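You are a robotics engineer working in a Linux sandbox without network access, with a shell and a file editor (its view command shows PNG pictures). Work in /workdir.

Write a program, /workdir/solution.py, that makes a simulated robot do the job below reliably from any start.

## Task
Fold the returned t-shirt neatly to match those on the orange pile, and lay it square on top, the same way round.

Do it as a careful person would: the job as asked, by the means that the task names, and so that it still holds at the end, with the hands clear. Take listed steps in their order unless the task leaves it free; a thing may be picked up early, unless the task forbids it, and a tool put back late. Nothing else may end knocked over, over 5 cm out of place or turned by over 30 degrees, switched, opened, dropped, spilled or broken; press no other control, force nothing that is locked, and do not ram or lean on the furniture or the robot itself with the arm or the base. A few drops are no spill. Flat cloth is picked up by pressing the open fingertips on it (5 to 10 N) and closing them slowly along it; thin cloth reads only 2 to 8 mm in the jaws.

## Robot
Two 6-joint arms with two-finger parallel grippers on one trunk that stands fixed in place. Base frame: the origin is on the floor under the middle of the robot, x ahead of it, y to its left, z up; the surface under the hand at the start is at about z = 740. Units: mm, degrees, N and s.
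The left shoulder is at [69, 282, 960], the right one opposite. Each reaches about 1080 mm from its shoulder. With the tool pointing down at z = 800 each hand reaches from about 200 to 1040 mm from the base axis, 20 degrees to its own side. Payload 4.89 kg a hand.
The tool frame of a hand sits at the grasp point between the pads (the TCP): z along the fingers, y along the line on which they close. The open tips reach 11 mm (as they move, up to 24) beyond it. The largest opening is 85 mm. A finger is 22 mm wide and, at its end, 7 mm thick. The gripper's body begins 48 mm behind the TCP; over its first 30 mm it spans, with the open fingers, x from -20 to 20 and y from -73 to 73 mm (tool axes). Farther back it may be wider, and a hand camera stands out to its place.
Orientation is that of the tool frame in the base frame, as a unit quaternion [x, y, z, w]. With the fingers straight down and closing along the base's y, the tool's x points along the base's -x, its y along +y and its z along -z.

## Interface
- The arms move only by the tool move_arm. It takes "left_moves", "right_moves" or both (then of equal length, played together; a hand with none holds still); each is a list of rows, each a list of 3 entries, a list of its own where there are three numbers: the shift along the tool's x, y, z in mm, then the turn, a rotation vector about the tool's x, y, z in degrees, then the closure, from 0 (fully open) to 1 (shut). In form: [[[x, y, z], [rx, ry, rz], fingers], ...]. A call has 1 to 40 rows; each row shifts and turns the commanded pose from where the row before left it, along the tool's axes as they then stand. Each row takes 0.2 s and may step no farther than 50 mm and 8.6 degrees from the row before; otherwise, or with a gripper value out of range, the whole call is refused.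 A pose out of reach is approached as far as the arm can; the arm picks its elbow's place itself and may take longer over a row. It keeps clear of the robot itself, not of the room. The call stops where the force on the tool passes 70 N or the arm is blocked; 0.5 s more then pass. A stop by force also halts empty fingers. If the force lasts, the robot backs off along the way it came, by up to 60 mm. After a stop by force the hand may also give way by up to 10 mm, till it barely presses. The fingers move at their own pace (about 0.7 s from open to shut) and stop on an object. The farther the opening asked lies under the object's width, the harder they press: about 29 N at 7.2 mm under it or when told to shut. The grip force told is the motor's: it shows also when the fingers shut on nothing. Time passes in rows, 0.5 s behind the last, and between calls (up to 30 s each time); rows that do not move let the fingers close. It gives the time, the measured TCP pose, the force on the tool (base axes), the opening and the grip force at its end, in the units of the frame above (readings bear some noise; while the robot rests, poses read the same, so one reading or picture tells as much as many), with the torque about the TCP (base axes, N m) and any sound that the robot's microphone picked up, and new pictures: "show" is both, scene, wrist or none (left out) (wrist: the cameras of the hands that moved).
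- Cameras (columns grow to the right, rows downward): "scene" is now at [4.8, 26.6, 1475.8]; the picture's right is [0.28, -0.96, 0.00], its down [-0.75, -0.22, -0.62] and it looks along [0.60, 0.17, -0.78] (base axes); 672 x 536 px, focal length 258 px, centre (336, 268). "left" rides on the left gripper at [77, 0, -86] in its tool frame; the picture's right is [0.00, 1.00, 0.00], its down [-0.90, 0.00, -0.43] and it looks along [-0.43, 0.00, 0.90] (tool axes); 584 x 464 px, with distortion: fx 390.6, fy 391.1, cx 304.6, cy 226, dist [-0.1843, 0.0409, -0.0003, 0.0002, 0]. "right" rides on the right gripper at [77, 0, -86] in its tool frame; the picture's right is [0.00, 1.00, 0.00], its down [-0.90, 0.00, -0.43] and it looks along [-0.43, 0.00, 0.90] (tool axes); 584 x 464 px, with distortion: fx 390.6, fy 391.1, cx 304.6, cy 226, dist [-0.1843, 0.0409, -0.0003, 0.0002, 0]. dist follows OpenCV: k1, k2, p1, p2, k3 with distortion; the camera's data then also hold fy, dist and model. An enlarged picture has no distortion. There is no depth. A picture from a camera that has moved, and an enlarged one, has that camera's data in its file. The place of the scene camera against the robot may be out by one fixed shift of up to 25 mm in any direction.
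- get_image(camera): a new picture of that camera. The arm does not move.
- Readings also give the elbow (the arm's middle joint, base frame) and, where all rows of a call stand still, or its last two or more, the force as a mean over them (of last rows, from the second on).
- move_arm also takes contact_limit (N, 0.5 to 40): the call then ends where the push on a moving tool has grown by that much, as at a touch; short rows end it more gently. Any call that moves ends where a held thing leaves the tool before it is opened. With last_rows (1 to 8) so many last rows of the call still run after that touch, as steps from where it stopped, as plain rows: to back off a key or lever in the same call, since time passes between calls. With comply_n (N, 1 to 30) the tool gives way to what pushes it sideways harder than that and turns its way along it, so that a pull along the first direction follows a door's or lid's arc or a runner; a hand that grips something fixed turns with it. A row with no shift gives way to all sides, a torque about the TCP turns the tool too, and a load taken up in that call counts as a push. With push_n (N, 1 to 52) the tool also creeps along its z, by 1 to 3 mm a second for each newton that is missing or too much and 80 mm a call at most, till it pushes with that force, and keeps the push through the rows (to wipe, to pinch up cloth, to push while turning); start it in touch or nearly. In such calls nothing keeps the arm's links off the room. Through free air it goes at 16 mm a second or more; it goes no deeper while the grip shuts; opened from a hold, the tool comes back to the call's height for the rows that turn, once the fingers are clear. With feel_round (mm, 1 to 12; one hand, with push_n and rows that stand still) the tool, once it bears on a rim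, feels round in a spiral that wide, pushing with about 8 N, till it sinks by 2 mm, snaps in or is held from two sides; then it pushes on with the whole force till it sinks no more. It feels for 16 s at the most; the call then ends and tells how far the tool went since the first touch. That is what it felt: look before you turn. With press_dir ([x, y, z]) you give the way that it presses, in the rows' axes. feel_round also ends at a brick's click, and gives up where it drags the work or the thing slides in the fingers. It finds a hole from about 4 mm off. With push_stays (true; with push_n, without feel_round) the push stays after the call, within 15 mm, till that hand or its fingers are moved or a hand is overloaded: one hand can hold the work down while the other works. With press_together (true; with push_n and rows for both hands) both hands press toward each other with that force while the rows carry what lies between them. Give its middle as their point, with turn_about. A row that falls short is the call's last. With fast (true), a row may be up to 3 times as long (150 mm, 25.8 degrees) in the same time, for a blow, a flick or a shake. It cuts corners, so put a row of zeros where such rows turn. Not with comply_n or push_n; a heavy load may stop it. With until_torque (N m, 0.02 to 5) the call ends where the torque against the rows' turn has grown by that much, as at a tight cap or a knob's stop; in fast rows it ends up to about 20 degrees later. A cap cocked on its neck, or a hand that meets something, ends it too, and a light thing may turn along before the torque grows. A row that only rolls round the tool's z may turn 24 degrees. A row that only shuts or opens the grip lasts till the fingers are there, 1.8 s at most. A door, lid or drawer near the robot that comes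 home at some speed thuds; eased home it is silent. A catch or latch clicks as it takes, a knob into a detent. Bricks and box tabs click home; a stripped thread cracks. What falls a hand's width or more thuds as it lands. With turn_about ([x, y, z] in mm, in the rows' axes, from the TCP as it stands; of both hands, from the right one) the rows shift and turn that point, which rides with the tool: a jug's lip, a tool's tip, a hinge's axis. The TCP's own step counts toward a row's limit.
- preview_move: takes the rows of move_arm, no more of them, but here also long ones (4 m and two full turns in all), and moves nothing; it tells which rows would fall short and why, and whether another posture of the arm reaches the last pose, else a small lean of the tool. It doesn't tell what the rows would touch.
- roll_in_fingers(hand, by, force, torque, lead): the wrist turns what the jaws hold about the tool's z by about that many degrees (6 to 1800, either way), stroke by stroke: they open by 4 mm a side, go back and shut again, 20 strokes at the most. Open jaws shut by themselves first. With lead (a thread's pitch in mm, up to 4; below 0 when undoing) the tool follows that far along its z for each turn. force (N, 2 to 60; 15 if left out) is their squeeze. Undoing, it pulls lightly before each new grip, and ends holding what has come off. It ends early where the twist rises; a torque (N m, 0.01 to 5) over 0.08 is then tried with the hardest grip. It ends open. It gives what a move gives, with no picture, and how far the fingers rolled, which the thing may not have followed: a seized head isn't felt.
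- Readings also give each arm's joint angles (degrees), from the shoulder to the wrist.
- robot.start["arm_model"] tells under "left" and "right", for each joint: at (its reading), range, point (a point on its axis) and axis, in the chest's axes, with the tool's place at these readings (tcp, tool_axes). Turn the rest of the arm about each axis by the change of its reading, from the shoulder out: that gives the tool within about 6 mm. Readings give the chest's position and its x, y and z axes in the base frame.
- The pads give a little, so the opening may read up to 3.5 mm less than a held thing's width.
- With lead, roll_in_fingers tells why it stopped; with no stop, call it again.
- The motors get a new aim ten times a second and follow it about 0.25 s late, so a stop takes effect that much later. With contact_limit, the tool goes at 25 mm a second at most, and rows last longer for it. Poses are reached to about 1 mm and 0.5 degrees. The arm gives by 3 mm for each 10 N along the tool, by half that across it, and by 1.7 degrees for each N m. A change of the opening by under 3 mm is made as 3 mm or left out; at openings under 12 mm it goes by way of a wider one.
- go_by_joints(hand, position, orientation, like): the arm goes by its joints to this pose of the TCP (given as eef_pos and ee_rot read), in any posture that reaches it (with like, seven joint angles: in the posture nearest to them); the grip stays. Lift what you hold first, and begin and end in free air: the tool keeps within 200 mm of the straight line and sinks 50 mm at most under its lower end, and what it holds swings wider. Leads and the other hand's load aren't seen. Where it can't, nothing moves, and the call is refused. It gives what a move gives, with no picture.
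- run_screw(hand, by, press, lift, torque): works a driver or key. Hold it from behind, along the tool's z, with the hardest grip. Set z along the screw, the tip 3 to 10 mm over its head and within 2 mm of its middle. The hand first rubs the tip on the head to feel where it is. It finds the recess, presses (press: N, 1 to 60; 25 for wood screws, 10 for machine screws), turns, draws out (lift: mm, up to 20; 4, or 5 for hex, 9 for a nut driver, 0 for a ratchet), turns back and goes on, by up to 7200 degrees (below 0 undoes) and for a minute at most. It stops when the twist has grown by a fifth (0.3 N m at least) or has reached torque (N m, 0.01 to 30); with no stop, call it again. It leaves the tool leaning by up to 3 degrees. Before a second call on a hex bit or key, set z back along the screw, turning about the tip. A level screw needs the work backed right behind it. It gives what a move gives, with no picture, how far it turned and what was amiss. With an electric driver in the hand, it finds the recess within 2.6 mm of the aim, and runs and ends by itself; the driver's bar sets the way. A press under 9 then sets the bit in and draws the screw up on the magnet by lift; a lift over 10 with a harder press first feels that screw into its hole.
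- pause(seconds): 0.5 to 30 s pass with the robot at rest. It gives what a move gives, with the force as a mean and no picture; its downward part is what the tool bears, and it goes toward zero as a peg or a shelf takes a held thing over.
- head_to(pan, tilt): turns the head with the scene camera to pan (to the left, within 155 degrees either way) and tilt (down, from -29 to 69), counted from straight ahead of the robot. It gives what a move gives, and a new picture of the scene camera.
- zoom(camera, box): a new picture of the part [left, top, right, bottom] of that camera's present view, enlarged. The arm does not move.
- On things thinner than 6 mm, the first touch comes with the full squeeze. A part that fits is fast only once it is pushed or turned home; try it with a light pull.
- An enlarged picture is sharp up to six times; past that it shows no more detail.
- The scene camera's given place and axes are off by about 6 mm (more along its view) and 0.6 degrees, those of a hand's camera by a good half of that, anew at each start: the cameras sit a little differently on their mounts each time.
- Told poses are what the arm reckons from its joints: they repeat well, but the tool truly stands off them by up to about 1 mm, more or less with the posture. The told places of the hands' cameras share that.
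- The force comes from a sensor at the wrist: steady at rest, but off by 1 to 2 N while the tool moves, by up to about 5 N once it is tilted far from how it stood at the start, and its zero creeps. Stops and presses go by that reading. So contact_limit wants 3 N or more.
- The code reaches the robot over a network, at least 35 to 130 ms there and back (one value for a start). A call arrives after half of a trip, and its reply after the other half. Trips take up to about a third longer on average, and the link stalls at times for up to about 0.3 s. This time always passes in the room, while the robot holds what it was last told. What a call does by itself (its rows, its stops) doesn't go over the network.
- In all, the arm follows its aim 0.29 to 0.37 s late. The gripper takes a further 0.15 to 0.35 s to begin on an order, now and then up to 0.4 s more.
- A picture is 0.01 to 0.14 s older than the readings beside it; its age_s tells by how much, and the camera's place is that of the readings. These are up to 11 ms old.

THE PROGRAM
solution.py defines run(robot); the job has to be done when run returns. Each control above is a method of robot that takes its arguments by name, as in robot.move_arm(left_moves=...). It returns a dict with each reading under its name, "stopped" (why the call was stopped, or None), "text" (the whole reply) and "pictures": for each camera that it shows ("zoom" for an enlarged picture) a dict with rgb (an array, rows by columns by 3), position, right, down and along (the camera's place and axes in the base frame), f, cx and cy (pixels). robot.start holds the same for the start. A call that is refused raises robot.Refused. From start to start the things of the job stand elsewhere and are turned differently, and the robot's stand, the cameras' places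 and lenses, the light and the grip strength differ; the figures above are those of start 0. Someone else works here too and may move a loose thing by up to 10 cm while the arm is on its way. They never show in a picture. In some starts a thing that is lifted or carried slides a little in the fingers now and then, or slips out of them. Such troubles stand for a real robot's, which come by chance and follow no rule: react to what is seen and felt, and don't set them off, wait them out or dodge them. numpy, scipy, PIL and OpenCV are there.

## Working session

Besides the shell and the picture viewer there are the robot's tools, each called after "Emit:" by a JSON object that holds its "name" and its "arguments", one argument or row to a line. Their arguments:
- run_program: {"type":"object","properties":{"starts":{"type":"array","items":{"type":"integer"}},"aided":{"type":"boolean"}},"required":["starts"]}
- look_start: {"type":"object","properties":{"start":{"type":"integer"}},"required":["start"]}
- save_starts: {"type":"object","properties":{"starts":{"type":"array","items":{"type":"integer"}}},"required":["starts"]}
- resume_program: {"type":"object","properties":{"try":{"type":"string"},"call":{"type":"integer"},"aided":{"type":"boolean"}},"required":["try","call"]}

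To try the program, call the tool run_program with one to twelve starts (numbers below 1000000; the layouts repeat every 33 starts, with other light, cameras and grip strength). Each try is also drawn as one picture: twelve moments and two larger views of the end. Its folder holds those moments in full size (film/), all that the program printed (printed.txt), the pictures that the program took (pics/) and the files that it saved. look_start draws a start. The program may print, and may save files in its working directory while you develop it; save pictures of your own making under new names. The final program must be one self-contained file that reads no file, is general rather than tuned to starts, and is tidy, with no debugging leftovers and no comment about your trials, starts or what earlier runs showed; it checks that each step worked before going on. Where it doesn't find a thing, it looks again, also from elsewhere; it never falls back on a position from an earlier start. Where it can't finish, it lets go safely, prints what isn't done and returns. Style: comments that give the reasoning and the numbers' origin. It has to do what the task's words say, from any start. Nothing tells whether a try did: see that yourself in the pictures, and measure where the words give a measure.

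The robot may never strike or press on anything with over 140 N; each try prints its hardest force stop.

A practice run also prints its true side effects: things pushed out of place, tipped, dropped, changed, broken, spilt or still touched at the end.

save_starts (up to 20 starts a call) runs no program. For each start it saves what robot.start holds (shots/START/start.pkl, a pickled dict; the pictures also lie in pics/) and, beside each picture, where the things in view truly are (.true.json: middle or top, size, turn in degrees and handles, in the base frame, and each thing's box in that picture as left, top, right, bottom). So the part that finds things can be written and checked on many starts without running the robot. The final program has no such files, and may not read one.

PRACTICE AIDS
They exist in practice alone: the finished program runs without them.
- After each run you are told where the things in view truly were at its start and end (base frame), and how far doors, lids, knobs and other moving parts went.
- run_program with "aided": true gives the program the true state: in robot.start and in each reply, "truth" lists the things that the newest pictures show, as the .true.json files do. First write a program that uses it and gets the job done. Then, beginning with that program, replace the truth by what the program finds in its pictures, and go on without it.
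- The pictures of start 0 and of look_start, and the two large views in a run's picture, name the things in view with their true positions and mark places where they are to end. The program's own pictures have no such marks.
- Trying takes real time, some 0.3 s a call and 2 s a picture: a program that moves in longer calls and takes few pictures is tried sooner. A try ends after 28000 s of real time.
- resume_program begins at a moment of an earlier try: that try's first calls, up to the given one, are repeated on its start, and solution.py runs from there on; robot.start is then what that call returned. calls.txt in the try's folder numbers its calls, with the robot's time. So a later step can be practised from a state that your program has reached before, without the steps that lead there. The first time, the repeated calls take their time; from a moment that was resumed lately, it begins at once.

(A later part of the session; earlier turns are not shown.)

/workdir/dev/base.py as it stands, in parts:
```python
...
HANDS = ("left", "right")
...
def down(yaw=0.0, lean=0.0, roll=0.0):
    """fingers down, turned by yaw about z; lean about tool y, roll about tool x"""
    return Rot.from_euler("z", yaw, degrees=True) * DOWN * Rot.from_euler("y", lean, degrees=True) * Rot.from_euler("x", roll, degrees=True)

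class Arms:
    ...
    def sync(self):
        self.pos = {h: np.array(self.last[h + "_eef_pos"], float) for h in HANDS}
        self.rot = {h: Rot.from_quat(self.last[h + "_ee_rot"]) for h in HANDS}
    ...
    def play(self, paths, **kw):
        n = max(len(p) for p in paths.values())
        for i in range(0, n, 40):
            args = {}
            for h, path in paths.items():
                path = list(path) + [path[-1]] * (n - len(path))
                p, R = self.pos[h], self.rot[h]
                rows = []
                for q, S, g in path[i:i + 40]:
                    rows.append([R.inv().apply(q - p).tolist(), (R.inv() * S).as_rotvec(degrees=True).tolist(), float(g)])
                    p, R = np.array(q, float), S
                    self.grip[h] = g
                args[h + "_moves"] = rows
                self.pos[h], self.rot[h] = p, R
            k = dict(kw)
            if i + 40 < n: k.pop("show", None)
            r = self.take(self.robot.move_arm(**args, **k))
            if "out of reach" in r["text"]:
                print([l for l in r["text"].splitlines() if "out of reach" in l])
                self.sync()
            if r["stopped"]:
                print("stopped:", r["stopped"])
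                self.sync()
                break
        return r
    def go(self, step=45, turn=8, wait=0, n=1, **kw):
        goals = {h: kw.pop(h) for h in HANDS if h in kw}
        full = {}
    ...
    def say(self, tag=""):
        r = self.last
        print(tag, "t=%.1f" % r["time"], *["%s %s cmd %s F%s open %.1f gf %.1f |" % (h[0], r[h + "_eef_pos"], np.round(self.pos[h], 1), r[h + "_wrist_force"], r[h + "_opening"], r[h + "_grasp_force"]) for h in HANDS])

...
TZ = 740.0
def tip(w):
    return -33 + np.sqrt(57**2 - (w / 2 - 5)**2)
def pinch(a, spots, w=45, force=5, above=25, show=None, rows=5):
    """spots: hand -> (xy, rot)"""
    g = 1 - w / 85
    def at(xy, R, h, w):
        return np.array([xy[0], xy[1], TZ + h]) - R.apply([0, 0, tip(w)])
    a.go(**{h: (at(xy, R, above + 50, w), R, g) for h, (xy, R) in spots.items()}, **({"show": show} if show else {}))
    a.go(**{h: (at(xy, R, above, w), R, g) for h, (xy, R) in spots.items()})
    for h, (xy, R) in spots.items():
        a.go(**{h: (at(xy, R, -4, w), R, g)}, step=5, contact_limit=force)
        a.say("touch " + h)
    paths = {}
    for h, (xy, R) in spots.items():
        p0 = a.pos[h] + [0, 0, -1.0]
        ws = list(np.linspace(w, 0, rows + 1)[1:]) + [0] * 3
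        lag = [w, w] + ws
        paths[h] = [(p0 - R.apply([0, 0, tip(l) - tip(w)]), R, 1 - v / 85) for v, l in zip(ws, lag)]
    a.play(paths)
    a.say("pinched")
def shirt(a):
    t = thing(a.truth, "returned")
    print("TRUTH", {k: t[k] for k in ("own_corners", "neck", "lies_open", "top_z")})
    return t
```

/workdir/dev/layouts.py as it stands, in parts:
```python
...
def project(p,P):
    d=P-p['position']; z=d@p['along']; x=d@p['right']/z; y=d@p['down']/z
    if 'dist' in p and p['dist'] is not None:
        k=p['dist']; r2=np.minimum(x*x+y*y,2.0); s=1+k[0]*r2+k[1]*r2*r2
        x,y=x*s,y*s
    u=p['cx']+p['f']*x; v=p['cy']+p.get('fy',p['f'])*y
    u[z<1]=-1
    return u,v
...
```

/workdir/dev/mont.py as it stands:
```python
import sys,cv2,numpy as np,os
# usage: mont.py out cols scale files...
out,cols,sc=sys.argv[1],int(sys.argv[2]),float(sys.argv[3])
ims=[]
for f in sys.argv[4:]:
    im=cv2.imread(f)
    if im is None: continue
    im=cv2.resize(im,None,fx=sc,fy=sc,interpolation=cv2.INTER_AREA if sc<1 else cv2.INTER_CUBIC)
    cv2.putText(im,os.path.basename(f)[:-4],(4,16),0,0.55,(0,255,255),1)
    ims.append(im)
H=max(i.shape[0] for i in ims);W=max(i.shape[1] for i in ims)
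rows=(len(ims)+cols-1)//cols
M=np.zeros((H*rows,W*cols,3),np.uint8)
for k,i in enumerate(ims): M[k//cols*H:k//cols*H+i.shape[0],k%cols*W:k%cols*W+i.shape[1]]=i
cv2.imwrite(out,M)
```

View /workdir/out/a.png

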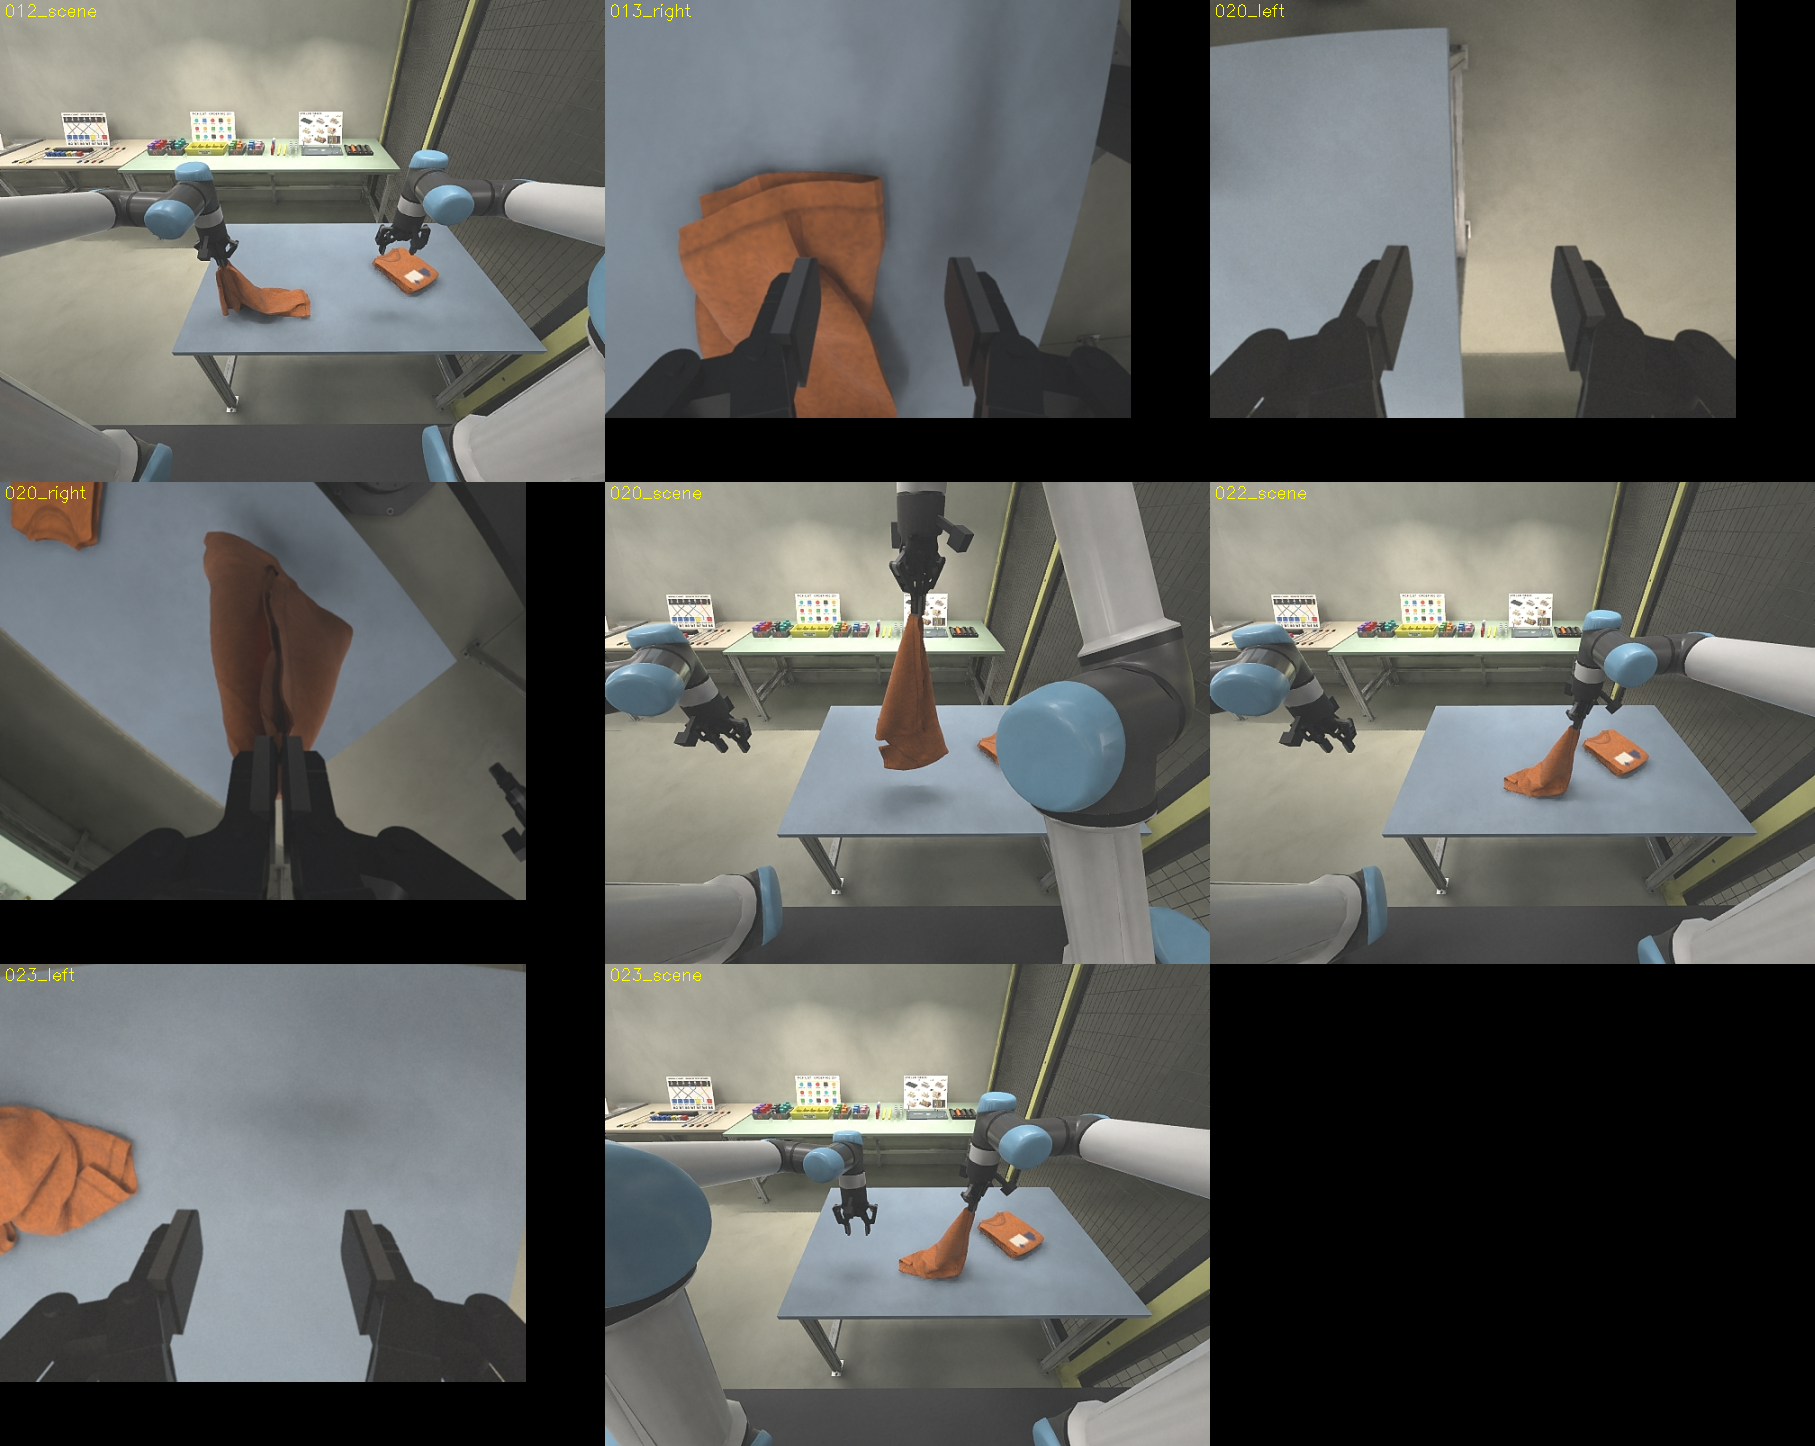

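```bash
cd /workdir && cat > dev/e4.py <<'E'
def run(robot):
    a = Arms(robot); a.grip["right"]=1.0
    t = shirt(a)
    h = t["own_corners"][3]
    pinch(a, {"left": (np.array(h[:2])+[3,-12], down(-90))})
    a.go(left=([560,200,1200],down(-90)), right=([560,-270,1200],down(90)), wait=3, show="scene")
    a.say("hang"); t=shirt(a)
    a.go(left=([700,200,1030],), right=([700,-270,1030],))
    a.go(left=([450,200,780],), right=([450,-270,780],), step=35, show="scene")
    t=shirt(a)
    a.go(left=(None,None,0.4), wait=3)
    a.go(left=([560,150,1050],down(0,10)), show="both")
    t=shirt(a)
E
cat dev/base.py dev/e4.py > solution.py
cat > dev/last.sh <<'E'
#!/bin/bash
# montage of the last N pictures of the newest run
cd /workdir; R=$(ls -d runs/* | tail -1); echo $R; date; tail -1 $R/calls.txt
python3 dev/mont.py out/a.png ${2:-3} ${3:-0.9} $(ls $R/pics/*.png | grep -E "${4:-png}" | tail -$1)
E
chmod +x dev/last.sh
```

```text
(no output)
```

Emit:
{"name": "resume_program", "arguments": {
  "try": "runs/006_start0",
  "call": 17,
  "aided": true
}}

```text
start 0: the program ran to its end; ended at 71 s after 9 calls; force stops 0; side effects: return tee is still touched; picture: runs/007_start0/film.png
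truly, at the start (base frame, mm): returned t-shirt middle [566.0, 115.0, 762.0], its own corners (two of the hem, then the upper outer ends) [[526.0, 138.0, 741.0], [559.0, 101.0, 762.0], [488.0, 187.0, 743.0], [530.0, 43.0, 741.0]], the middle of its top edge [672.0, 186.0, 744.0], 24% lying open
truly, at the end (base frame, mm): returned t-shirt middle [539.0, -25.0, 749.0], its own corners (two of the hem, then the upper outer ends) [[613.0, -41.0, 742.0], [450.0, -282.0, 758.0], [691.0, -138.0, 741.0], [442.0, 192.0, 746.0]], the middle of its top edge [641.0, 107.0, 743.0], 60% lying open; folded orange t-shirt middle [709.0, -436.0, 750.0], turned -61.0 degrees; folded orange t-shirt middle [703.0, -441.0, 771.0], turned -58.0 degrees
TRUTH {'own_corners': [[512.0, -200.0, 764.0], [531.0, -207.0, 1028.0], [633.0, -124.0, 747.0], [529.0, 12.0, 741.0]], 'neck': [553.0, -200.0, 744.0], 'lies_open': 0.2, 'top_z': 1037.0}
stopped: stopped in row 6 (left hand): the force on the tool changed by as much as was asked; the commanded pose now lies on the row's line, as far along as the tool got
touch left t=54.2 l [532.1, -0.9, 765.5] cmd [532.1  -0.9 765.5] F[0.2, -0.3, 1.8] open 45.6 gf 0.1 | r [539.3, -199.4, 1050.0] cmd [ 539.3 -199.4 1050. ] F[0.0, -0.4, -0.2] open 2.3 gf 25.4 |
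pinched t=57.4 l [531.9, -0.6, 767.8] cmd [532.1  -0.9 767. ] F[0.2, -0.5, 3.1] open 3.9 gf 17.6 | r [539.2, -199.4, 1050.0] cmd [ 539.3 -199.4 1050. ] F[0.0, -0.4, 0.2] open 2.3 gf 26.3 |
hang t=61.0 l [560.9, 200.4, 1199.5] cmd [ 560.  200. 1200.] F[0.2, -1.1, -0.1] open 3.9 gf 17.7 | r [560.4, -269.9, 1199.6] cmd [ 560. -270. 1200.] F[0.2, 0.3, -0.5] open 2.3 gf 25.7 |
TRUTH {'own_corners': [[545.0, -39.0, 985.0], [560.0, -282.0, 1177.0], [576.0, -136.0, 877.0], [561.0, 209.0, 1175.0]], 'neck': [548.0, 100.0, 973.0], 'lies_open': 0.18, 'top_z': 1193.0}
TRUTH {'own_corners': [[615.0, -37.0, 742.0], [450.0, -282.0, 757.0], [691.0, -138.0, 741.0], [449.0, 209.0, 756.0]], 'neck': [641.0, 109.0, 743.0], 'lies_open': 0.59, 'top_z': 774.0}
TRUTH {'own_corners': [[613.0, -41.0, 742.0], [450.0, -282.0, 758.0], [691.0, -138.0, 741.0], [442.0, 192.0, 746.0]], 'neck': [641.0, 107.0, 743.0], 'lies_open': 0.6, 'top_z': 769.0}
```

```bash
/workdir/dev/last.sh 4 2 1.1
```

```text
runs/007_start0
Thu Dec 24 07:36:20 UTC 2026
26 71.3 s move_arm
```

View /workdir/out/a.png

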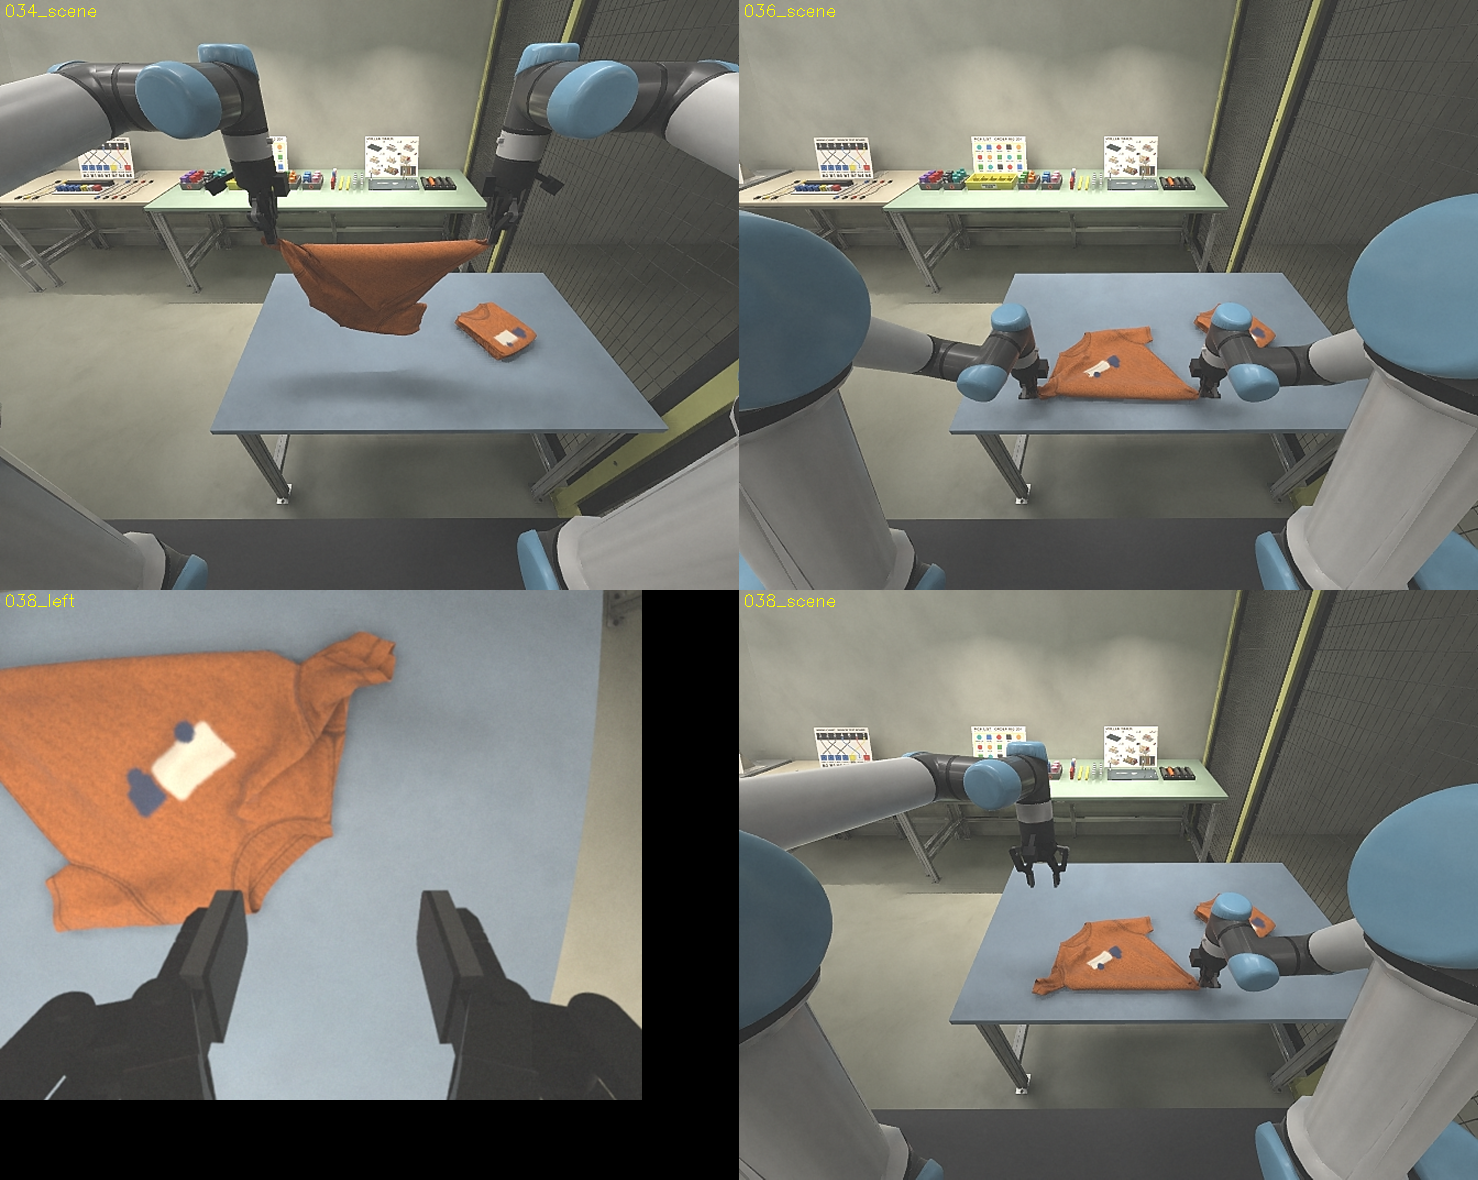

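```bash
cd /workdir && cat > dev/vis.py <<'E'
import cv2,numpy as np,json,sys
def load(f):
    p=json.load(open(f[:-4]+'.json'))
    p={k:(np.array(v,float) if isinstance(v,list) else v) for k,v in p.items()}
    p['rgb']=cv2.imread(f)[...,::-1].copy()
    return p
def project(p,P):
    d=P-p['position']; z=d@p['along']; x=d@p['right']/z; y=d@p['down']/z
    if p.get('dist') is not None:
        k=p['dist']; r2=np.minimum(x*x+y*y,2.0); s=1+k[0]*r2+k[1]*r2*r2
        x,y=x*s,y*s
    u=p['cx']+p['f']*x; v=p['cy']+p.get('fy',p['f'])*y
    return np.where(z<1,-1,u),v
def top(p,x0,x1,y0,y1,res=1.0,z=744,grid=50):
    X,Y=np.meshgrid(np.arange(x1,x0,-res),np.arange(y1,y0,-res),indexing='ij')
    u,v=project(p,np.stack([X,Y,np.full(X.shape,z)],-1).astype(float))
    im=cv2.remap(p['rgb'][...,::-1],u.astype('f4'),v.astype('f4'),cv2.INTER_CUBIC)
    if grid:
        for x in range(int(np.ceil(x0/grid))*grid,int(x1),grid):
            for y in range(int(np.ceil(y0/grid))*grid,int(y1),grid):
                cv2.circle(im,(int((y1-y)/res),int((x1-x)/res)),1,(255,255,255),-1)
            cv2.putText(im,str(x),(2,int((x1-x)/res)+4),0,0.4,(0,255,255),1)
        for y in range(int(np.ceil(y0/grid))*grid,int(y1),grid*(1 if res<1.2 else 2)):
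            cv2.putText(im,str(y),(int((y1-y)/res)-14,12),0,0.4,(0,255,255),1)
    return im
if __name__=='__main__':
    x0,x1,y0,y1,res,z,cols=map(float,sys.argv[1:8]); cols=int(cols)
    ims=[]
    for f in sys.argv[8:]:
        im=top(load(f),x0,x1,y0,y1,res,z); cv2.putText(im,f.split('/')[1][:3]+'/'+f.split('/')[-1][:-4],(35,im.shape[0]-6),0,0.5,(0,255,0),1); ims.append(im)
    while len(ims)%cols: ims.append(ims[0]*0)
    cv2.imwrite('out/a.png',np.vstack([np.hstack(ims[i:i+cols]) for i in range(0,len(ims),cols)]))
E
python3 dev/vis.py 380 780 -330 280 0.7 744 2 runs/007_start0/pics/038_left.png runs/007_start0/pics/038_scene.png
```

```text
(no output)
```

View /workdir/out/a.png

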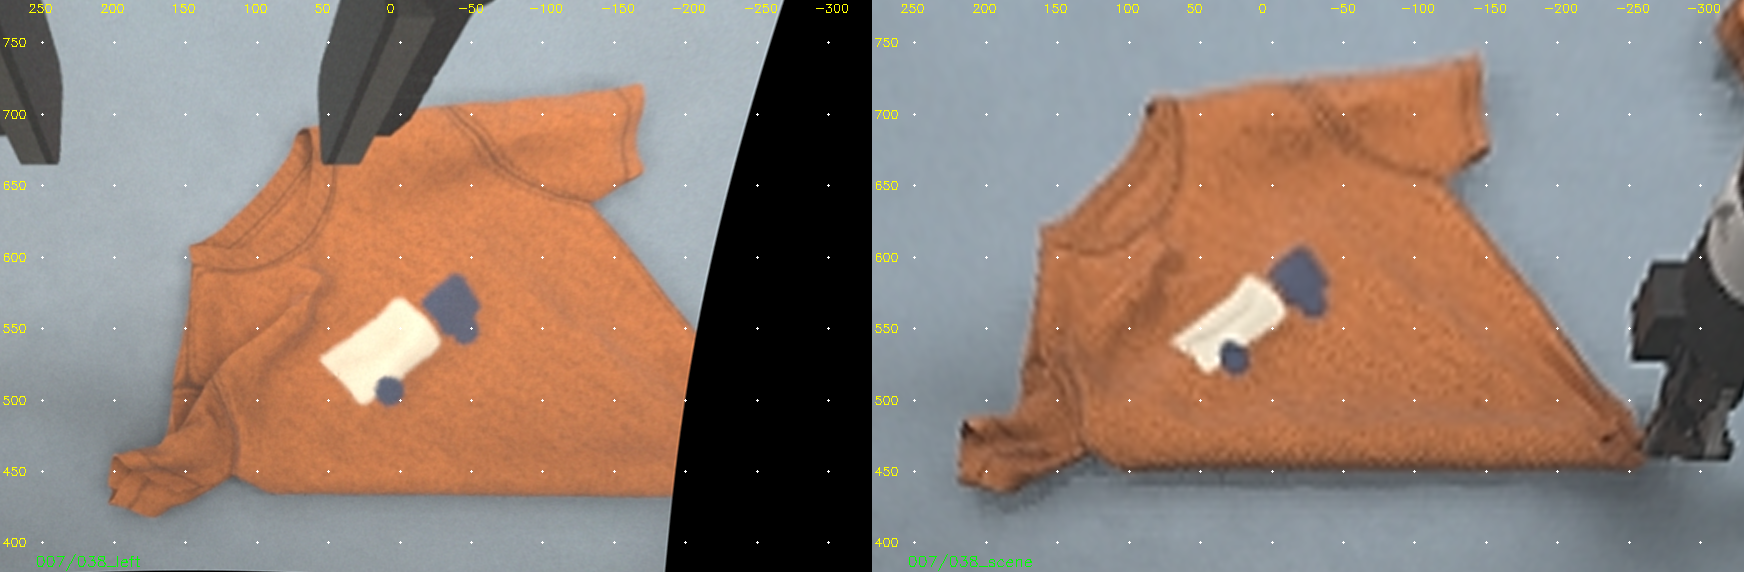

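```bash
cd /workdir && cat >> dev/base.py <<'E'
def hd(v): return float(np.degrees(np.arctan2(v[1], v[0])))
def unit(v): v = np.array(v, float); return v / np.linalg.norm(v)
def wrap(d): return (d + 180) % 360 - 180
def jaw(v, near):
    """yaw whose closing line is along v, nearest to `near`"""
    y = hd(v) - 90
    return near + (y - near + 90) % 180 - 90
def tilt(R, towards, deg):
    t = unit([towards[0], towards[1], 0])
    return Rot.from_rotvec(np.cross([0, 0, -1], t) * deg, degrees=True) * R
def tcp(xy, h, R, w=0):
    return np.array([xy[0], xy[1], TZ + h]) - R.apply([0, 0, tip(w)])
def flip(a, spots, ends, height=0.6, lean=30, n=10, end_h=10):
    paths = {}
    for h, (xy, R) in spots.items():
        xy = np.array(xy); e = np.array(ends[h]); D = np.linalg.norm(e - xy)
        paths[h] = []
        for t in np.arange(1, n + 1) / n:
            s = (1 - np.cos(np.pi * t)) / 2
            S = tilt(R, xy - e, lean * t)
            paths[h].append((tcp(xy + (e - xy) * s, 4 + (end_h - 4) * t + height * D / 2 * np.sin(np.pi * t), S), S, 1.0))
    a.play(paths); a.say("flipped")
def release(a, hands, w=30, back=None):
    a.go(**{h: (None, None, 1 - w / 85) for h in hands}, wait=2)
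    a.go(**{h: (a.pos[h] - a.rot[h].apply([0, 0, 70]),) for h in hands}, step=30)
E
cat > dev/e5.py <<'E'
def run(robot):
    a = Arms(robot); a.grip["right"]=1.0; a.grip["left"]=0.4
    release(a, ["right"], 45)
    a.go(right=([500,-250,900],down(45)))
    N=np.array([649,106.]); u=np.array([.715,-.70]); d=np.array([-.70,-.715])
    pinch(a, {"right": (np.array([690,10.]), down(jaw([1,0.13],60))), "left": (np.array([555,143.]), down(jaw([0.13,1],-45)))})
    Rl=down(-45); Rr=down(45+8)
    Rl=down(-8+45-90); Rr=down(82-45+90-90+45)
    # hands' line turns by +45 deg
    Rl=Rot.from_euler("z",-45,degrees=True)*a.rot["left"]; Rr=Rot.from_euler("z",-45,degrees=True)*a.rot["right"]
    a.go(left=(a.pos["left"]+[0,0,100],), right=(a.pos["right"]+[0,0,100],))
    a.go(left=([600,75,1220],Rl), right=([600,-115,1220],Rr), wait=2, show="scene"); a.say("hang"); shirt(a)
    a.go(left=([880,75,1180],tilt(Rl,[1,0],45)), right=([880,-115,1180],tilt(Rr,[1,0],45)), wait=2, show="scene")
    a.go(left=([620,75,900],tilt(Rl,[1,0],30)), right=([620,-115,900],tilt(Rr,[1,0],30)), step=35)
    a.go(left=([420,75,770],tilt(Rl,[1,0],30)), right=([420,-115,770],tilt(Rr,[1,0],30)), step=35, show="scene")
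    release(a, HANDS)
    a.go(left=([620,130,1100],down(0,5)), right=([620,-170,1100],down(0,5)), show="both")
    t=shirt(a)
E
cat dev/base.py dev/e5.py > solution.py
```

```text
(no output)
```

Emit:
{"name": "resume_program", "arguments": {
  "try": "runs/007_start0",
  "call": 26,
  "aided": true
}}

```text
start 0: the program ran to its end; ended at 110 s after 16 calls; force stops 0; side effects: none; picture: runs/008_start0/film.png
truly, at the start (base frame, mm): returned t-shirt middle [566.0, 115.0, 762.0], its own corners (two of the hem, then the upper outer ends) [[526.0, 138.0, 741.0], [559.0, 101.0, 762.0], [488.0, 187.0, 743.0], [530.0, 43.0, 741.0]], the middle of its top edge [672.0, 186.0, 744.0], 24% lying open
truly, at the end (base frame, mm): returned t-shirt middle [577.0, -31.0, 746.0], its own corners (two of the hem, then the upper outer ends) [[803.0, 87.0, 742.0], [765.0, -86.0, 748.0], [512.0, -220.0, 743.0], [546.0, 84.0, 757.0]], the middle of its top edge [386.0, -12.0, 742.0], 75% lying open; folded orange t-shirt middle [703.0, -441.0, 771.0], turned -58.0 degrees; folded orange t-shirt middle [709.0, -436.0, 750.0], turned -61.0 degrees
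stopped: stopped in row 6 (right hand): the force on the tool changed by as much as was asked; the commanded pose now lies on the row's line, as far along as the tool got
touch right t=82.7 l [554.6, 142.3, 786.6] cmd [554.6 142.3 786.6] F[0.2, -0.1, 0.2] open 44.1 gf 0.1 | r [688.8, 11.3, 764.4] cmd [688.8  11.3 764.4] F[-0.1, -0.2, 2.6] open 45.2 gf 0.2 |
stopped: stopped in row 6 (left hand): the force on the tool changed by as much as was asked; the commanded pose now lies on the row's line, as far along as the tool got
touch left t=84.7 l [554.9, 143.1, 764.1] cmd [554.9 143.1 764.1] F[0.3, -0.2, 1.6] open 44.5 gf 0.9 | r [688.7, 11.3, 764.8] cmd [688.7  11.3 764.8] F[0.6, 0.1, 1.8] open 45.2 gf 0.3 |
pinched t=92.6 l [555.5, 142.5, 766.6] cmd [554.9 143.1 765.6] F[1.2, -1.3, 2.5] open 2.7 gf 9.7 | r [687.9, 11.5, 766.7] cmd [688.7  11.3 766.3] F[-1.7, 0.8, 3.2] open 3.1 gf 23.1 |
hang t=96.9 l [599.4, 70.4, 1219.1] cmd [ 600.   75. 1220.] F[0.2, -1.0, 0.0] open 2.7 gf 10.1 | r [600.1, -114.7, 1219.2] cmd [ 600. -115. 1220.] F[-0.1, -0.1, 0.2] open 3.1 gf 23.2 |
TRUTH {'own_corners': [[571.0, 80.0, 799.0], [566.0, -99.0, 825.0], [611.0, -160.0, 1081.0], [622.0, 74.0, 1074.0]], 'neck': [639.0, -17.0, 1194.0], 'lies_open': 0.16, 'top_z': 1218.0}
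TRUTH {'own_corners': [[803.0, 87.0, 742.0], [765.0, -86.0, 748.0], [512.0, -220.0, 743.0], [546.0, 84.0, 757.0]], 'neck': [386.0, -12.0, 742.0], 'lies_open': 0.75, 'top_z': 769.0}
```

```bash
/workdir/dev/last.sh 6 3 0.9
```

```text
runs/008_start0
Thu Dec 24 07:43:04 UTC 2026
42 110.1 s move_arm
```

View /workdir/out/a.png

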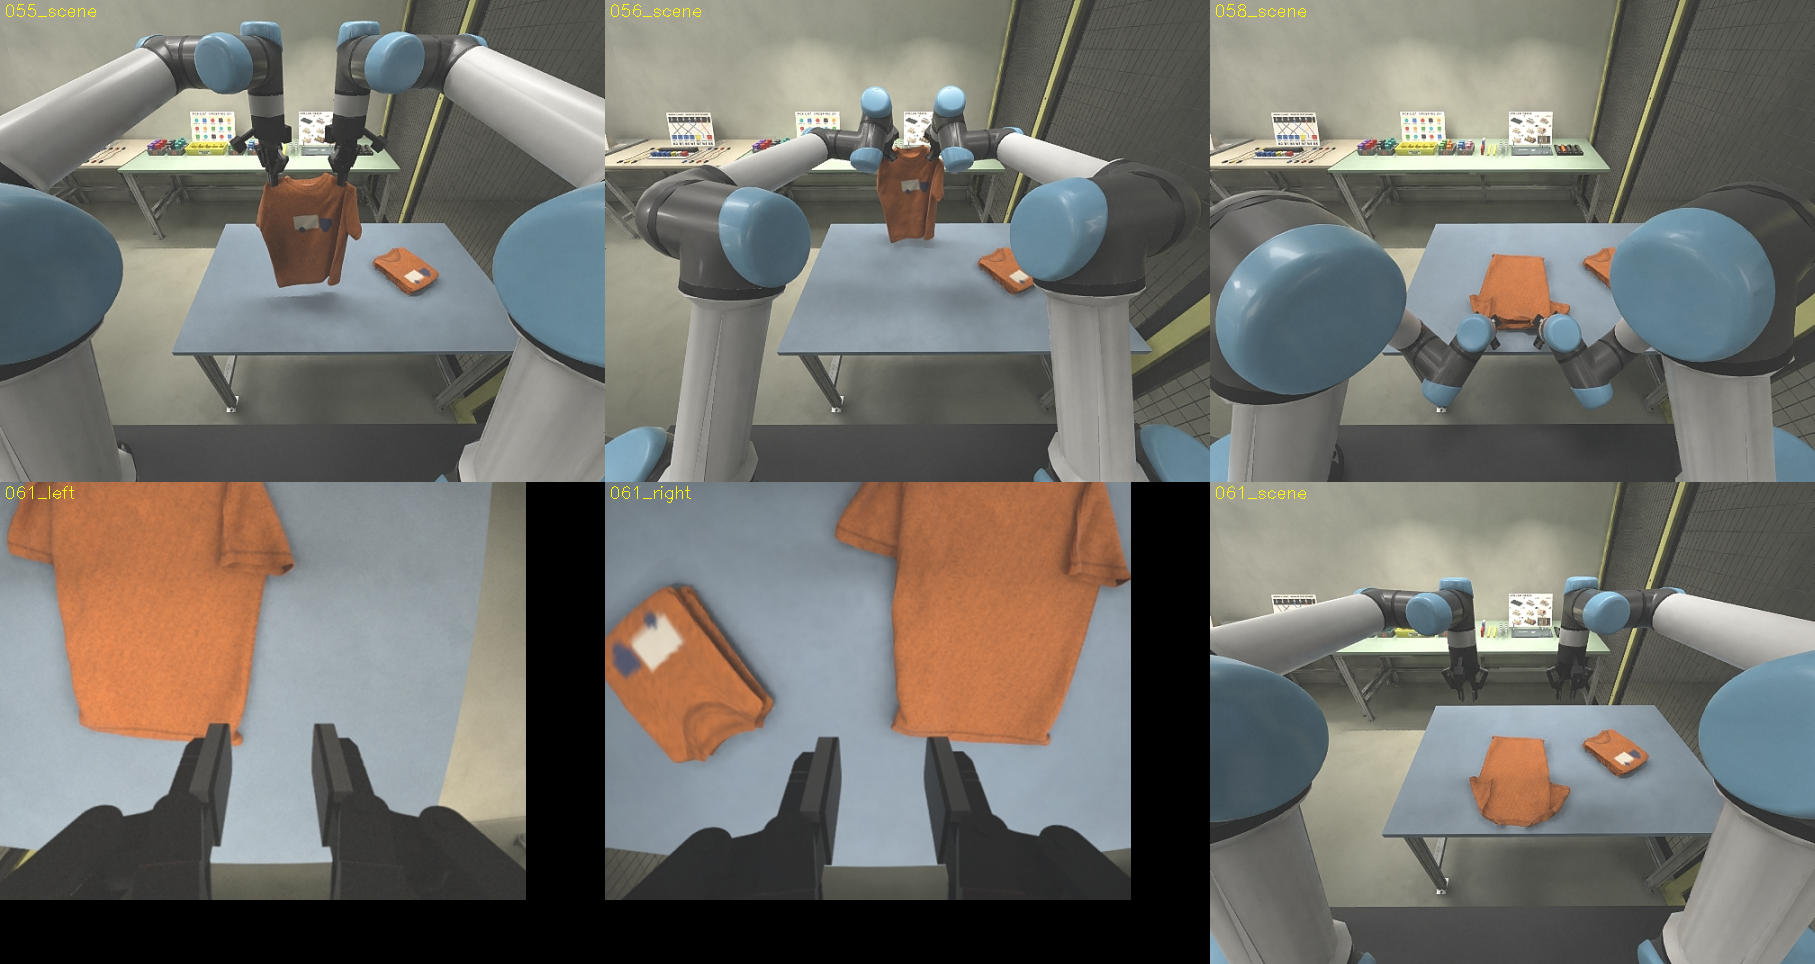

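```bash
cd /workdir && python3 - <<'E'
s=open('dev/base.py').read()
s=s.replace('''            if r["stopped"]:
                print("stopped:", r["stopped"])
                self.sync()
                break''','''            if r["stopped"]:
                if "as much as was asked" not in r["stopped"]: print("stopped:", r["stopped"])
                for h in paths:
                    self.pos[h] = np.array(r[h + "_eef_pos"], float)
                    R = Rot.from_quat(r[h + "_ee_rot"])
                    if np.degrees((R.inv() * self.rot[h]).magnitude()) > 1.0: self.rot[h] = R
                break''')
s=s.replace('''        ws = list(np.linspace(w, 0, rows + 1)[1:]) + [0] * 3
        lag = [w, w] + ws
        paths[h] = [(p0 - R.apply([0, 0, tip(l) - tip(w)]), R, 1 - v / 85) for v, l in zip(ws, lag)]
    a.play(paths)''','''        ws = list(np.linspace(w, 15, rows)[1:]) + [0] * 3
        lag = [w, w] + ws
        paths[h] = [(p0 - R.apply([0.3 * (i % 2), 0, tip(l) - tip(w)]), R, 1 - v / 85) for i, (v, l) in enumerate(zip(ws, lag))]
    a.play(paths)''')
s=s.replace("show=None, rows=5","show=None, rows=4")
open('dev/base.py','w').write(s)
E
cat > dev/e6.py <<'E'
def run(robot):
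    a = Arms(robot)
    t0=time.time(); print("begin", t0)
    t = shirt(a)
    p = np.array(t["corners"][1][:2]); c=np.array(t["centre"][:2])
    p = p + unit(c-p)*20
    a.go(right=([500,-400,1000],))
    pinch(a, {"left": (p, down(0))}, above=50)
    a.go(left=([520,0,1280],down(0)), wait=3, show="scene"); a.say("hang"); shirt(a)
    a.go(left=([540,-80,1150],))
    a.go(left=([540,180,920],), step=35, show="scene"); shirt(a)
    print("end", time.time(), time.time()-t0)
E
cat dev/base.py dev/e6.py > solution.py
```

```text
(no output)
```

Emit:
{"name": "run_program", "arguments": {
  "starts": [0,4,7,25],
  "aided": true
}}

```text
start 0: the program ran to its end; ended at 20 s after 8 calls; force stops 0; side effects: return tee is still touched; picture: runs/009_start0/film.png
truly, at the start (base frame, mm): returned t-shirt middle [566.0, 115.0, 762.0], its own corners (two of the hem, then the upper outer ends) [[526.0, 138.0, 741.0], [559.0, 101.0, 762.0], [488.0, 187.0, 743.0], [530.0, 43.0, 741.0]], the middle of its top edge [672.0, 186.0, 744.0], 24% lying open
truly, at the end (base frame, mm): returned t-shirt middle [558.0, 103.0, 785.0], its own corners (two of the hem, then the upper outer ends) [[477.0, 125.0, 753.0], [516.0, -20.0, 742.0], [546.0, -52.0, 741.0], [537.0, 117.0, 802.0]], the middle of its top edge [583.0, 21.0, 762.0], 26% lying open; folded orange t-shirt middle [703.0, -441.0, 771.0], turned -58.0 degrees; folded orange t-shirt middle [709.0, -436.0, 750.0], turned -61.0 degrees
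begin 1798098422.8002832
TRUTH {'own_corners': [[526.0, 138.0, 741.0], [559.0, 101.0, 762.0], [488.0, 187.0, 743.0], [530.0, 43.0, 741.0]], 'neck': [672.0, 186.0, 744.0], 'lies_open': 0.24, 'top_z': 803.0}
touch left t=9.2 l [539.3, 1.4, 769.0] cmd [539.3   1.4 769. ] F[0.1, -0.5, 3.5] open 45.2 gf 0.4 | r [500.1, -400.1, 1000.3] cmd [ 500. -400. 1000.] F[0.0, -0.3, 0.2] open 85.0 gf 0.0 |
pinched t=12.3 l [539.0, 1.7, 770.9] cmd [539.6   1.4 770.5] F[0.1, 0.0, 3.6] open 3.9 gf 28.5 | r [500.0, -400.1, 1000.4] cmd [ 500. -400. 1000.] F[-0.5, 0.2, 0.0] open 85.0 gf 0.1 |
hang t=16.0 l [519.9, 0.6, 1279.6] cmd [ 520.    0. 1280.] F[0.2, -0.4, -1.0] open 3.9 gf 29.0 | r [500.1, -400.1, 1000.3] cmd [ 500. -400. 1000.] F[-0.2, -0.1, 0.2] open 85.0 gf 0.2 |
TRUTH {'own_corners': [[453.0, -12.0, 1098.0], [493.0, 32.0, 919.0], [531.0, 14.0, 886.0], [526.0, -42.0, 1139.0]], 'neck': [572.0, -35.0, 1030.0], 'lies_open': 0.13, 'top_z': 1275.0}
TRUTH {'own_corners': [[477.0, 125.0, 753.0], [516.0, -20.0, 742.0], [546.0, -52.0, 741.0], [538.0, 117.0, 802.0]], 'neck': [583.0, 21.0, 762.0], 'lies_open': 0.26, 'top_z': 916.0}
end 1798098507.3985603 84.59827733039856

start 4: the program ran to its end; ended at 24 s after 8 calls; force stops 0; side effects: return tee is still touched; picture: runs/009_start4/film.png
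truly, at the start (base frame, mm): returned t-shirt middle [667.0, -37.0, 762.0], its own corners (two of the hem, then the upper outer ends) [[622.0, -29.0, 741.0], [664.0, -53.0, 762.0], [570.0, 6.0, 743.0], [655.0, -117.0, 741.0]], the middle of its top edge [745.0, 63.0, 744.0], 24% lying open
truly, at the end (base frame, mm): returned t-shirt middle [544.0, 92.0, 787.0], its own corners (two of the hem, then the upper outer ends) [[491.0, 119.0, 762.0], [460.0, -5.0, 742.0], [535.0, -87.0, 741.0], [489.0, 125.0, 805.0]], the middle of its top edge [615.0, 39.0, 777.0], 26% lying open; folded orange t-shirt middle [729.0, -602.0, 771.0], turned -66.0 degrees; folded orange t-shirt middle [736.0, -595.0, 750.0], turned -69.0 degrees
begin 1798098423.6315613
TRUTH {'own_corners': [[622.0, -29.0, 741.0], [664.0, -53.0, 762.0], [570.0, 6.0, 743.0], [655.0, -117.0, 741.0]], 'neck': [745.0, 63.0, 744.0], 'lies_open': 0.24, 'top_z': 803.0}
touch left t=8.6 l [677.2, -153.9, 768.6] cmd [ 677.2 -153.9  768.6] F[-0.7, 0.2, 2.7] open 44.8 gf 0.6 | r [499.4, -400.1, 1000.1] cmd [ 500. -400. 1000.] F[-0.6, 0.1, -0.1] open 85.1 gf 0.0 |
pinched t=15.5 l [677.2, -153.9, 771.3] cmd [ 677.5 -153.9  770.1] F[0.3, 1.0, 3.0] open 4.8 gf 11.2 | r [499.4, -400.1, 1000.1] cmd [ 500. -400. 1000.] F[-0.2, 0.1, -0.2] open 85.1 gf 0.1 |
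hang t=19.4 l [520.3, -0.4, 1279.2] cmd [ 520.    0. 1280.] F[-0.2, 0.0, -1.4] open 4.4 gf 9.7 | r [499.4, -400.1, 1000.0] cmd [ 500. -400. 1000.] F[0.1, 0.7, 0.4] open 85.1 gf 0.1 |
TRUTH {'own_corners': [[465.0, -15.0, 1102.0], [436.0, 9.0, 927.0], [523.0, -24.0, 871.0], [464.0, -53.0, 1160.0]], 'neck': [576.0, -17.0, 1019.0], 'lies_open': 0.13, 'top_z': 1276.0}
TRUTH {'own_corners': [[491.0, 120.0, 762.0], [460.0, -5.0, 742.0], [535.0, -87.0, 741.0], [489.0, 125.0, 805.0]], 'neck': [615.0, 39.0, 778.0], 'lies_open': 0.26, 'top_z': 916.0}
end 1798098539.3348389 115.70327830314636

start 7: the program ran to its end; ended at 25 s after 8 calls; force stops 0; side effects: return tee is still touched; picture: runs/009_start7/film.png
truly, at the start (base frame, mm): returned t-shirt middle [663.0, 44.0, 762.0], its own corners (two of the hem, then the upper outer ends) [[623.0, 68.0, 741.0], [655.0, 31.0, 762.0], [586.0, 118.0, 743.0], [624.0, -27.0, 741.0]], the middle of its top edge [770.0, 112.0, 744.0], 24% lying open; folded orange t-shirt middle [695.0, -441.0, 771.0], turned -62.0 degrees; folded orange t-shirt middle [701.0, -436.0, 750.0], turned -64.0 degrees
truly, at the end (base frame, mm): returned t-shirt middle [561.0, 100.0, 786.0], its own corners (two of the hem, then the upper outer ends) [[478.0, 152.0, 749.0], [502.0, -3.0, 742.0], [550.0, -45.0, 741.0], [541.0, 107.0, 790.0]], the middle of its top edge [565.0, 28.0, 763.0], 23% lying open; folded orange t-shirt middle [695.0, -441.0, 771.0], turned -62.0 degrees; folded orange t-shirt middle [701.0, -436.0, 750.0], turned -64.0 degrees
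begin 1798098422.5574827
TRUTH {'own_corners': [[623.0, 68.0, 741.0], [655.0, 31.0, 762.0], [586.0, 118.0, 743.0], [624.0, -27.0, 741.0]], 'neck': [770.0, 112.0, 744.0], 'lies_open': 0.24, 'top_z': 803.0}
touch left t=9.1 l [633.1, -68.9, 769.6] cmd [633.1 -68.9 769.6] F[-0.1, -0.5, 2.0] open 44.8 gf 0.0 | r [499.6, -399.7, 1000.0] cmd [ 500. -400. 1000.] F[0.2, 0.4, 0.2] open 85.2 gf 0.1 |
pinched t=16.6 l [633.0, -69.1, 771.2] cmd [633.4 -68.9 771.1] F[0.3, 1.4, 3.6] open 6.8 gf 2.9 | r [499.5, -399.6, 1000.1] cmd [ 500. -400. 1000.] F[0.4, 0.1, -0.2] open 85.2 gf 0.1 |
hang t=20.4 l [518.8, -0.2, 1278.8] cmd [ 520.    0. 1280.] F[-0.3, -0.3, -1.2] open 4.0 gf 27.1 | r [499.7, -399.7, 1000.0] cmd [ 500. -400. 1000.] F[0.5, 0.2, 0.1] open 85.2 gf 0.1 |
TRUTH {'own_corners': [[454.0, 13.0, 1094.0], [486.0, 43.0, 920.0], [536.0, 19.0, 886.0], [528.0, -55.0, 1140.0]], 'neck': [557.0, -41.0, 1029.0], 'lies_open': 0.13, 'top_z': 1274.0}
TRUTH {'own_corners': [[478.0, 152.0, 749.0], [502.0, -3.0, 742.0], [550.0, -45.0, 741.0], [541.0, 107.0, 790.0]], 'neck': [565.0, 28.0, 763.0], 'lies_open': 0.23, 'top_z': 914.0}
end 1798098535.0222154 112.46473288536072

start 25: the program ran to its end; ended at 20 s after 8 calls; force stops 0; side effects: return tee is still touched; picture: runs/009_start25/film.png
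truly, at the start (base frame, mm): returned t-shirt middle [625.0, -7.0, 762.0], its own corners (two of the hem, then the upper outer ends) [[590.0, 23.0, 741.0], [614.0, -19.0, 762.0], [562.0, 80.0, 743.0], [574.0, -70.0, 741.0]], the middle of its top edge [742.0, 41.0, 744.0], 24% lying open
truly, at the end (base frame, mm): returned t-shirt middle [561.0, 104.0, 789.0], its own corners (two of the hem, then the upper outer ends) [[483.0, 148.0, 741.0], [515.0, 24.0, 742.0], [540.0, -56.0, 741.0], [487.0, 150.0, 805.0]], the middle of its top edge [583.0, 50.0, 758.0], 22% lying open; folded orange t-shirt middle [620.0, -642.0, 771.0], turned -77.0 degrees; folded orange t-shirt middle [631.0, -629.0, 750.0], turned -79.0 degrees
begin 1798098427.8335063
TRUTH {'own_corners': [[590.0, 23.0, 741.0], [614.0, -19.0, 762.0], [562.0, 80.0, 743.0], [574.0, -70.0, 741.0]], 'neck': [742.0, 41.0, 744.0], 'lies_open': 0.24, 'top_z': 803.0}
touch left t=8.7 l [575.0, -113.2, 768.9] cmd [ 575.  -113.2  768.9] F[-0.1, 0.9, 3.3] open 44.8 gf 0.7 | r [500.1, -400.4, 1000.6] cmd [ 500. -400. 1000.] F[0.0, -0.2, 0.2] open 85.3 gf 0.0 |
pinched t=11.5 l [574.7, -112.9, 771.3] cmd [ 575.3 -113.2  770.4] F[0.4, -0.8, 2.6] open 4.3 gf 17.2 | r [500.1, -400.4, 1000.6] cmd [ 500. -400. 1000.] F[-0.2, -0.1, 0.2] open 85.3 gf 0.1 |
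hang t=15.2 l [519.1, 0.2, 1279.4] cmd [ 520.    0. 1280.] F[0.3, 0.0, -0.6] open 4.3 gf 17.3 | r [500.2, -400.4, 1000.5] cmd [ 500. -400. 1000.] F[0.2, -0.3, 0.0] open 85.3 gf 0.0 |
TRUTH {'own_corners': [[458.0, 38.0, 1089.0], [494.0, 55.0, 928.0], [542.0, 6.0, 885.0], [456.0, -10.0, 1167.0]], 'neck': [572.0, -14.0, 1036.0], 'lies_open': 0.12, 'top_z': 1276.0}
TRUTH {'own_corners': [[483.0, 148.0, 741.0], [515.0, 24.0, 742.0], [540.0, -56.0, 741.0], [487.0, 149.0, 805.0]], 'neck': [583.0, 50.0, 758.0], 'lies_open': 0.22, 'top_z': 917.0}
end 1798098506.4476445 78.61413908004761
```

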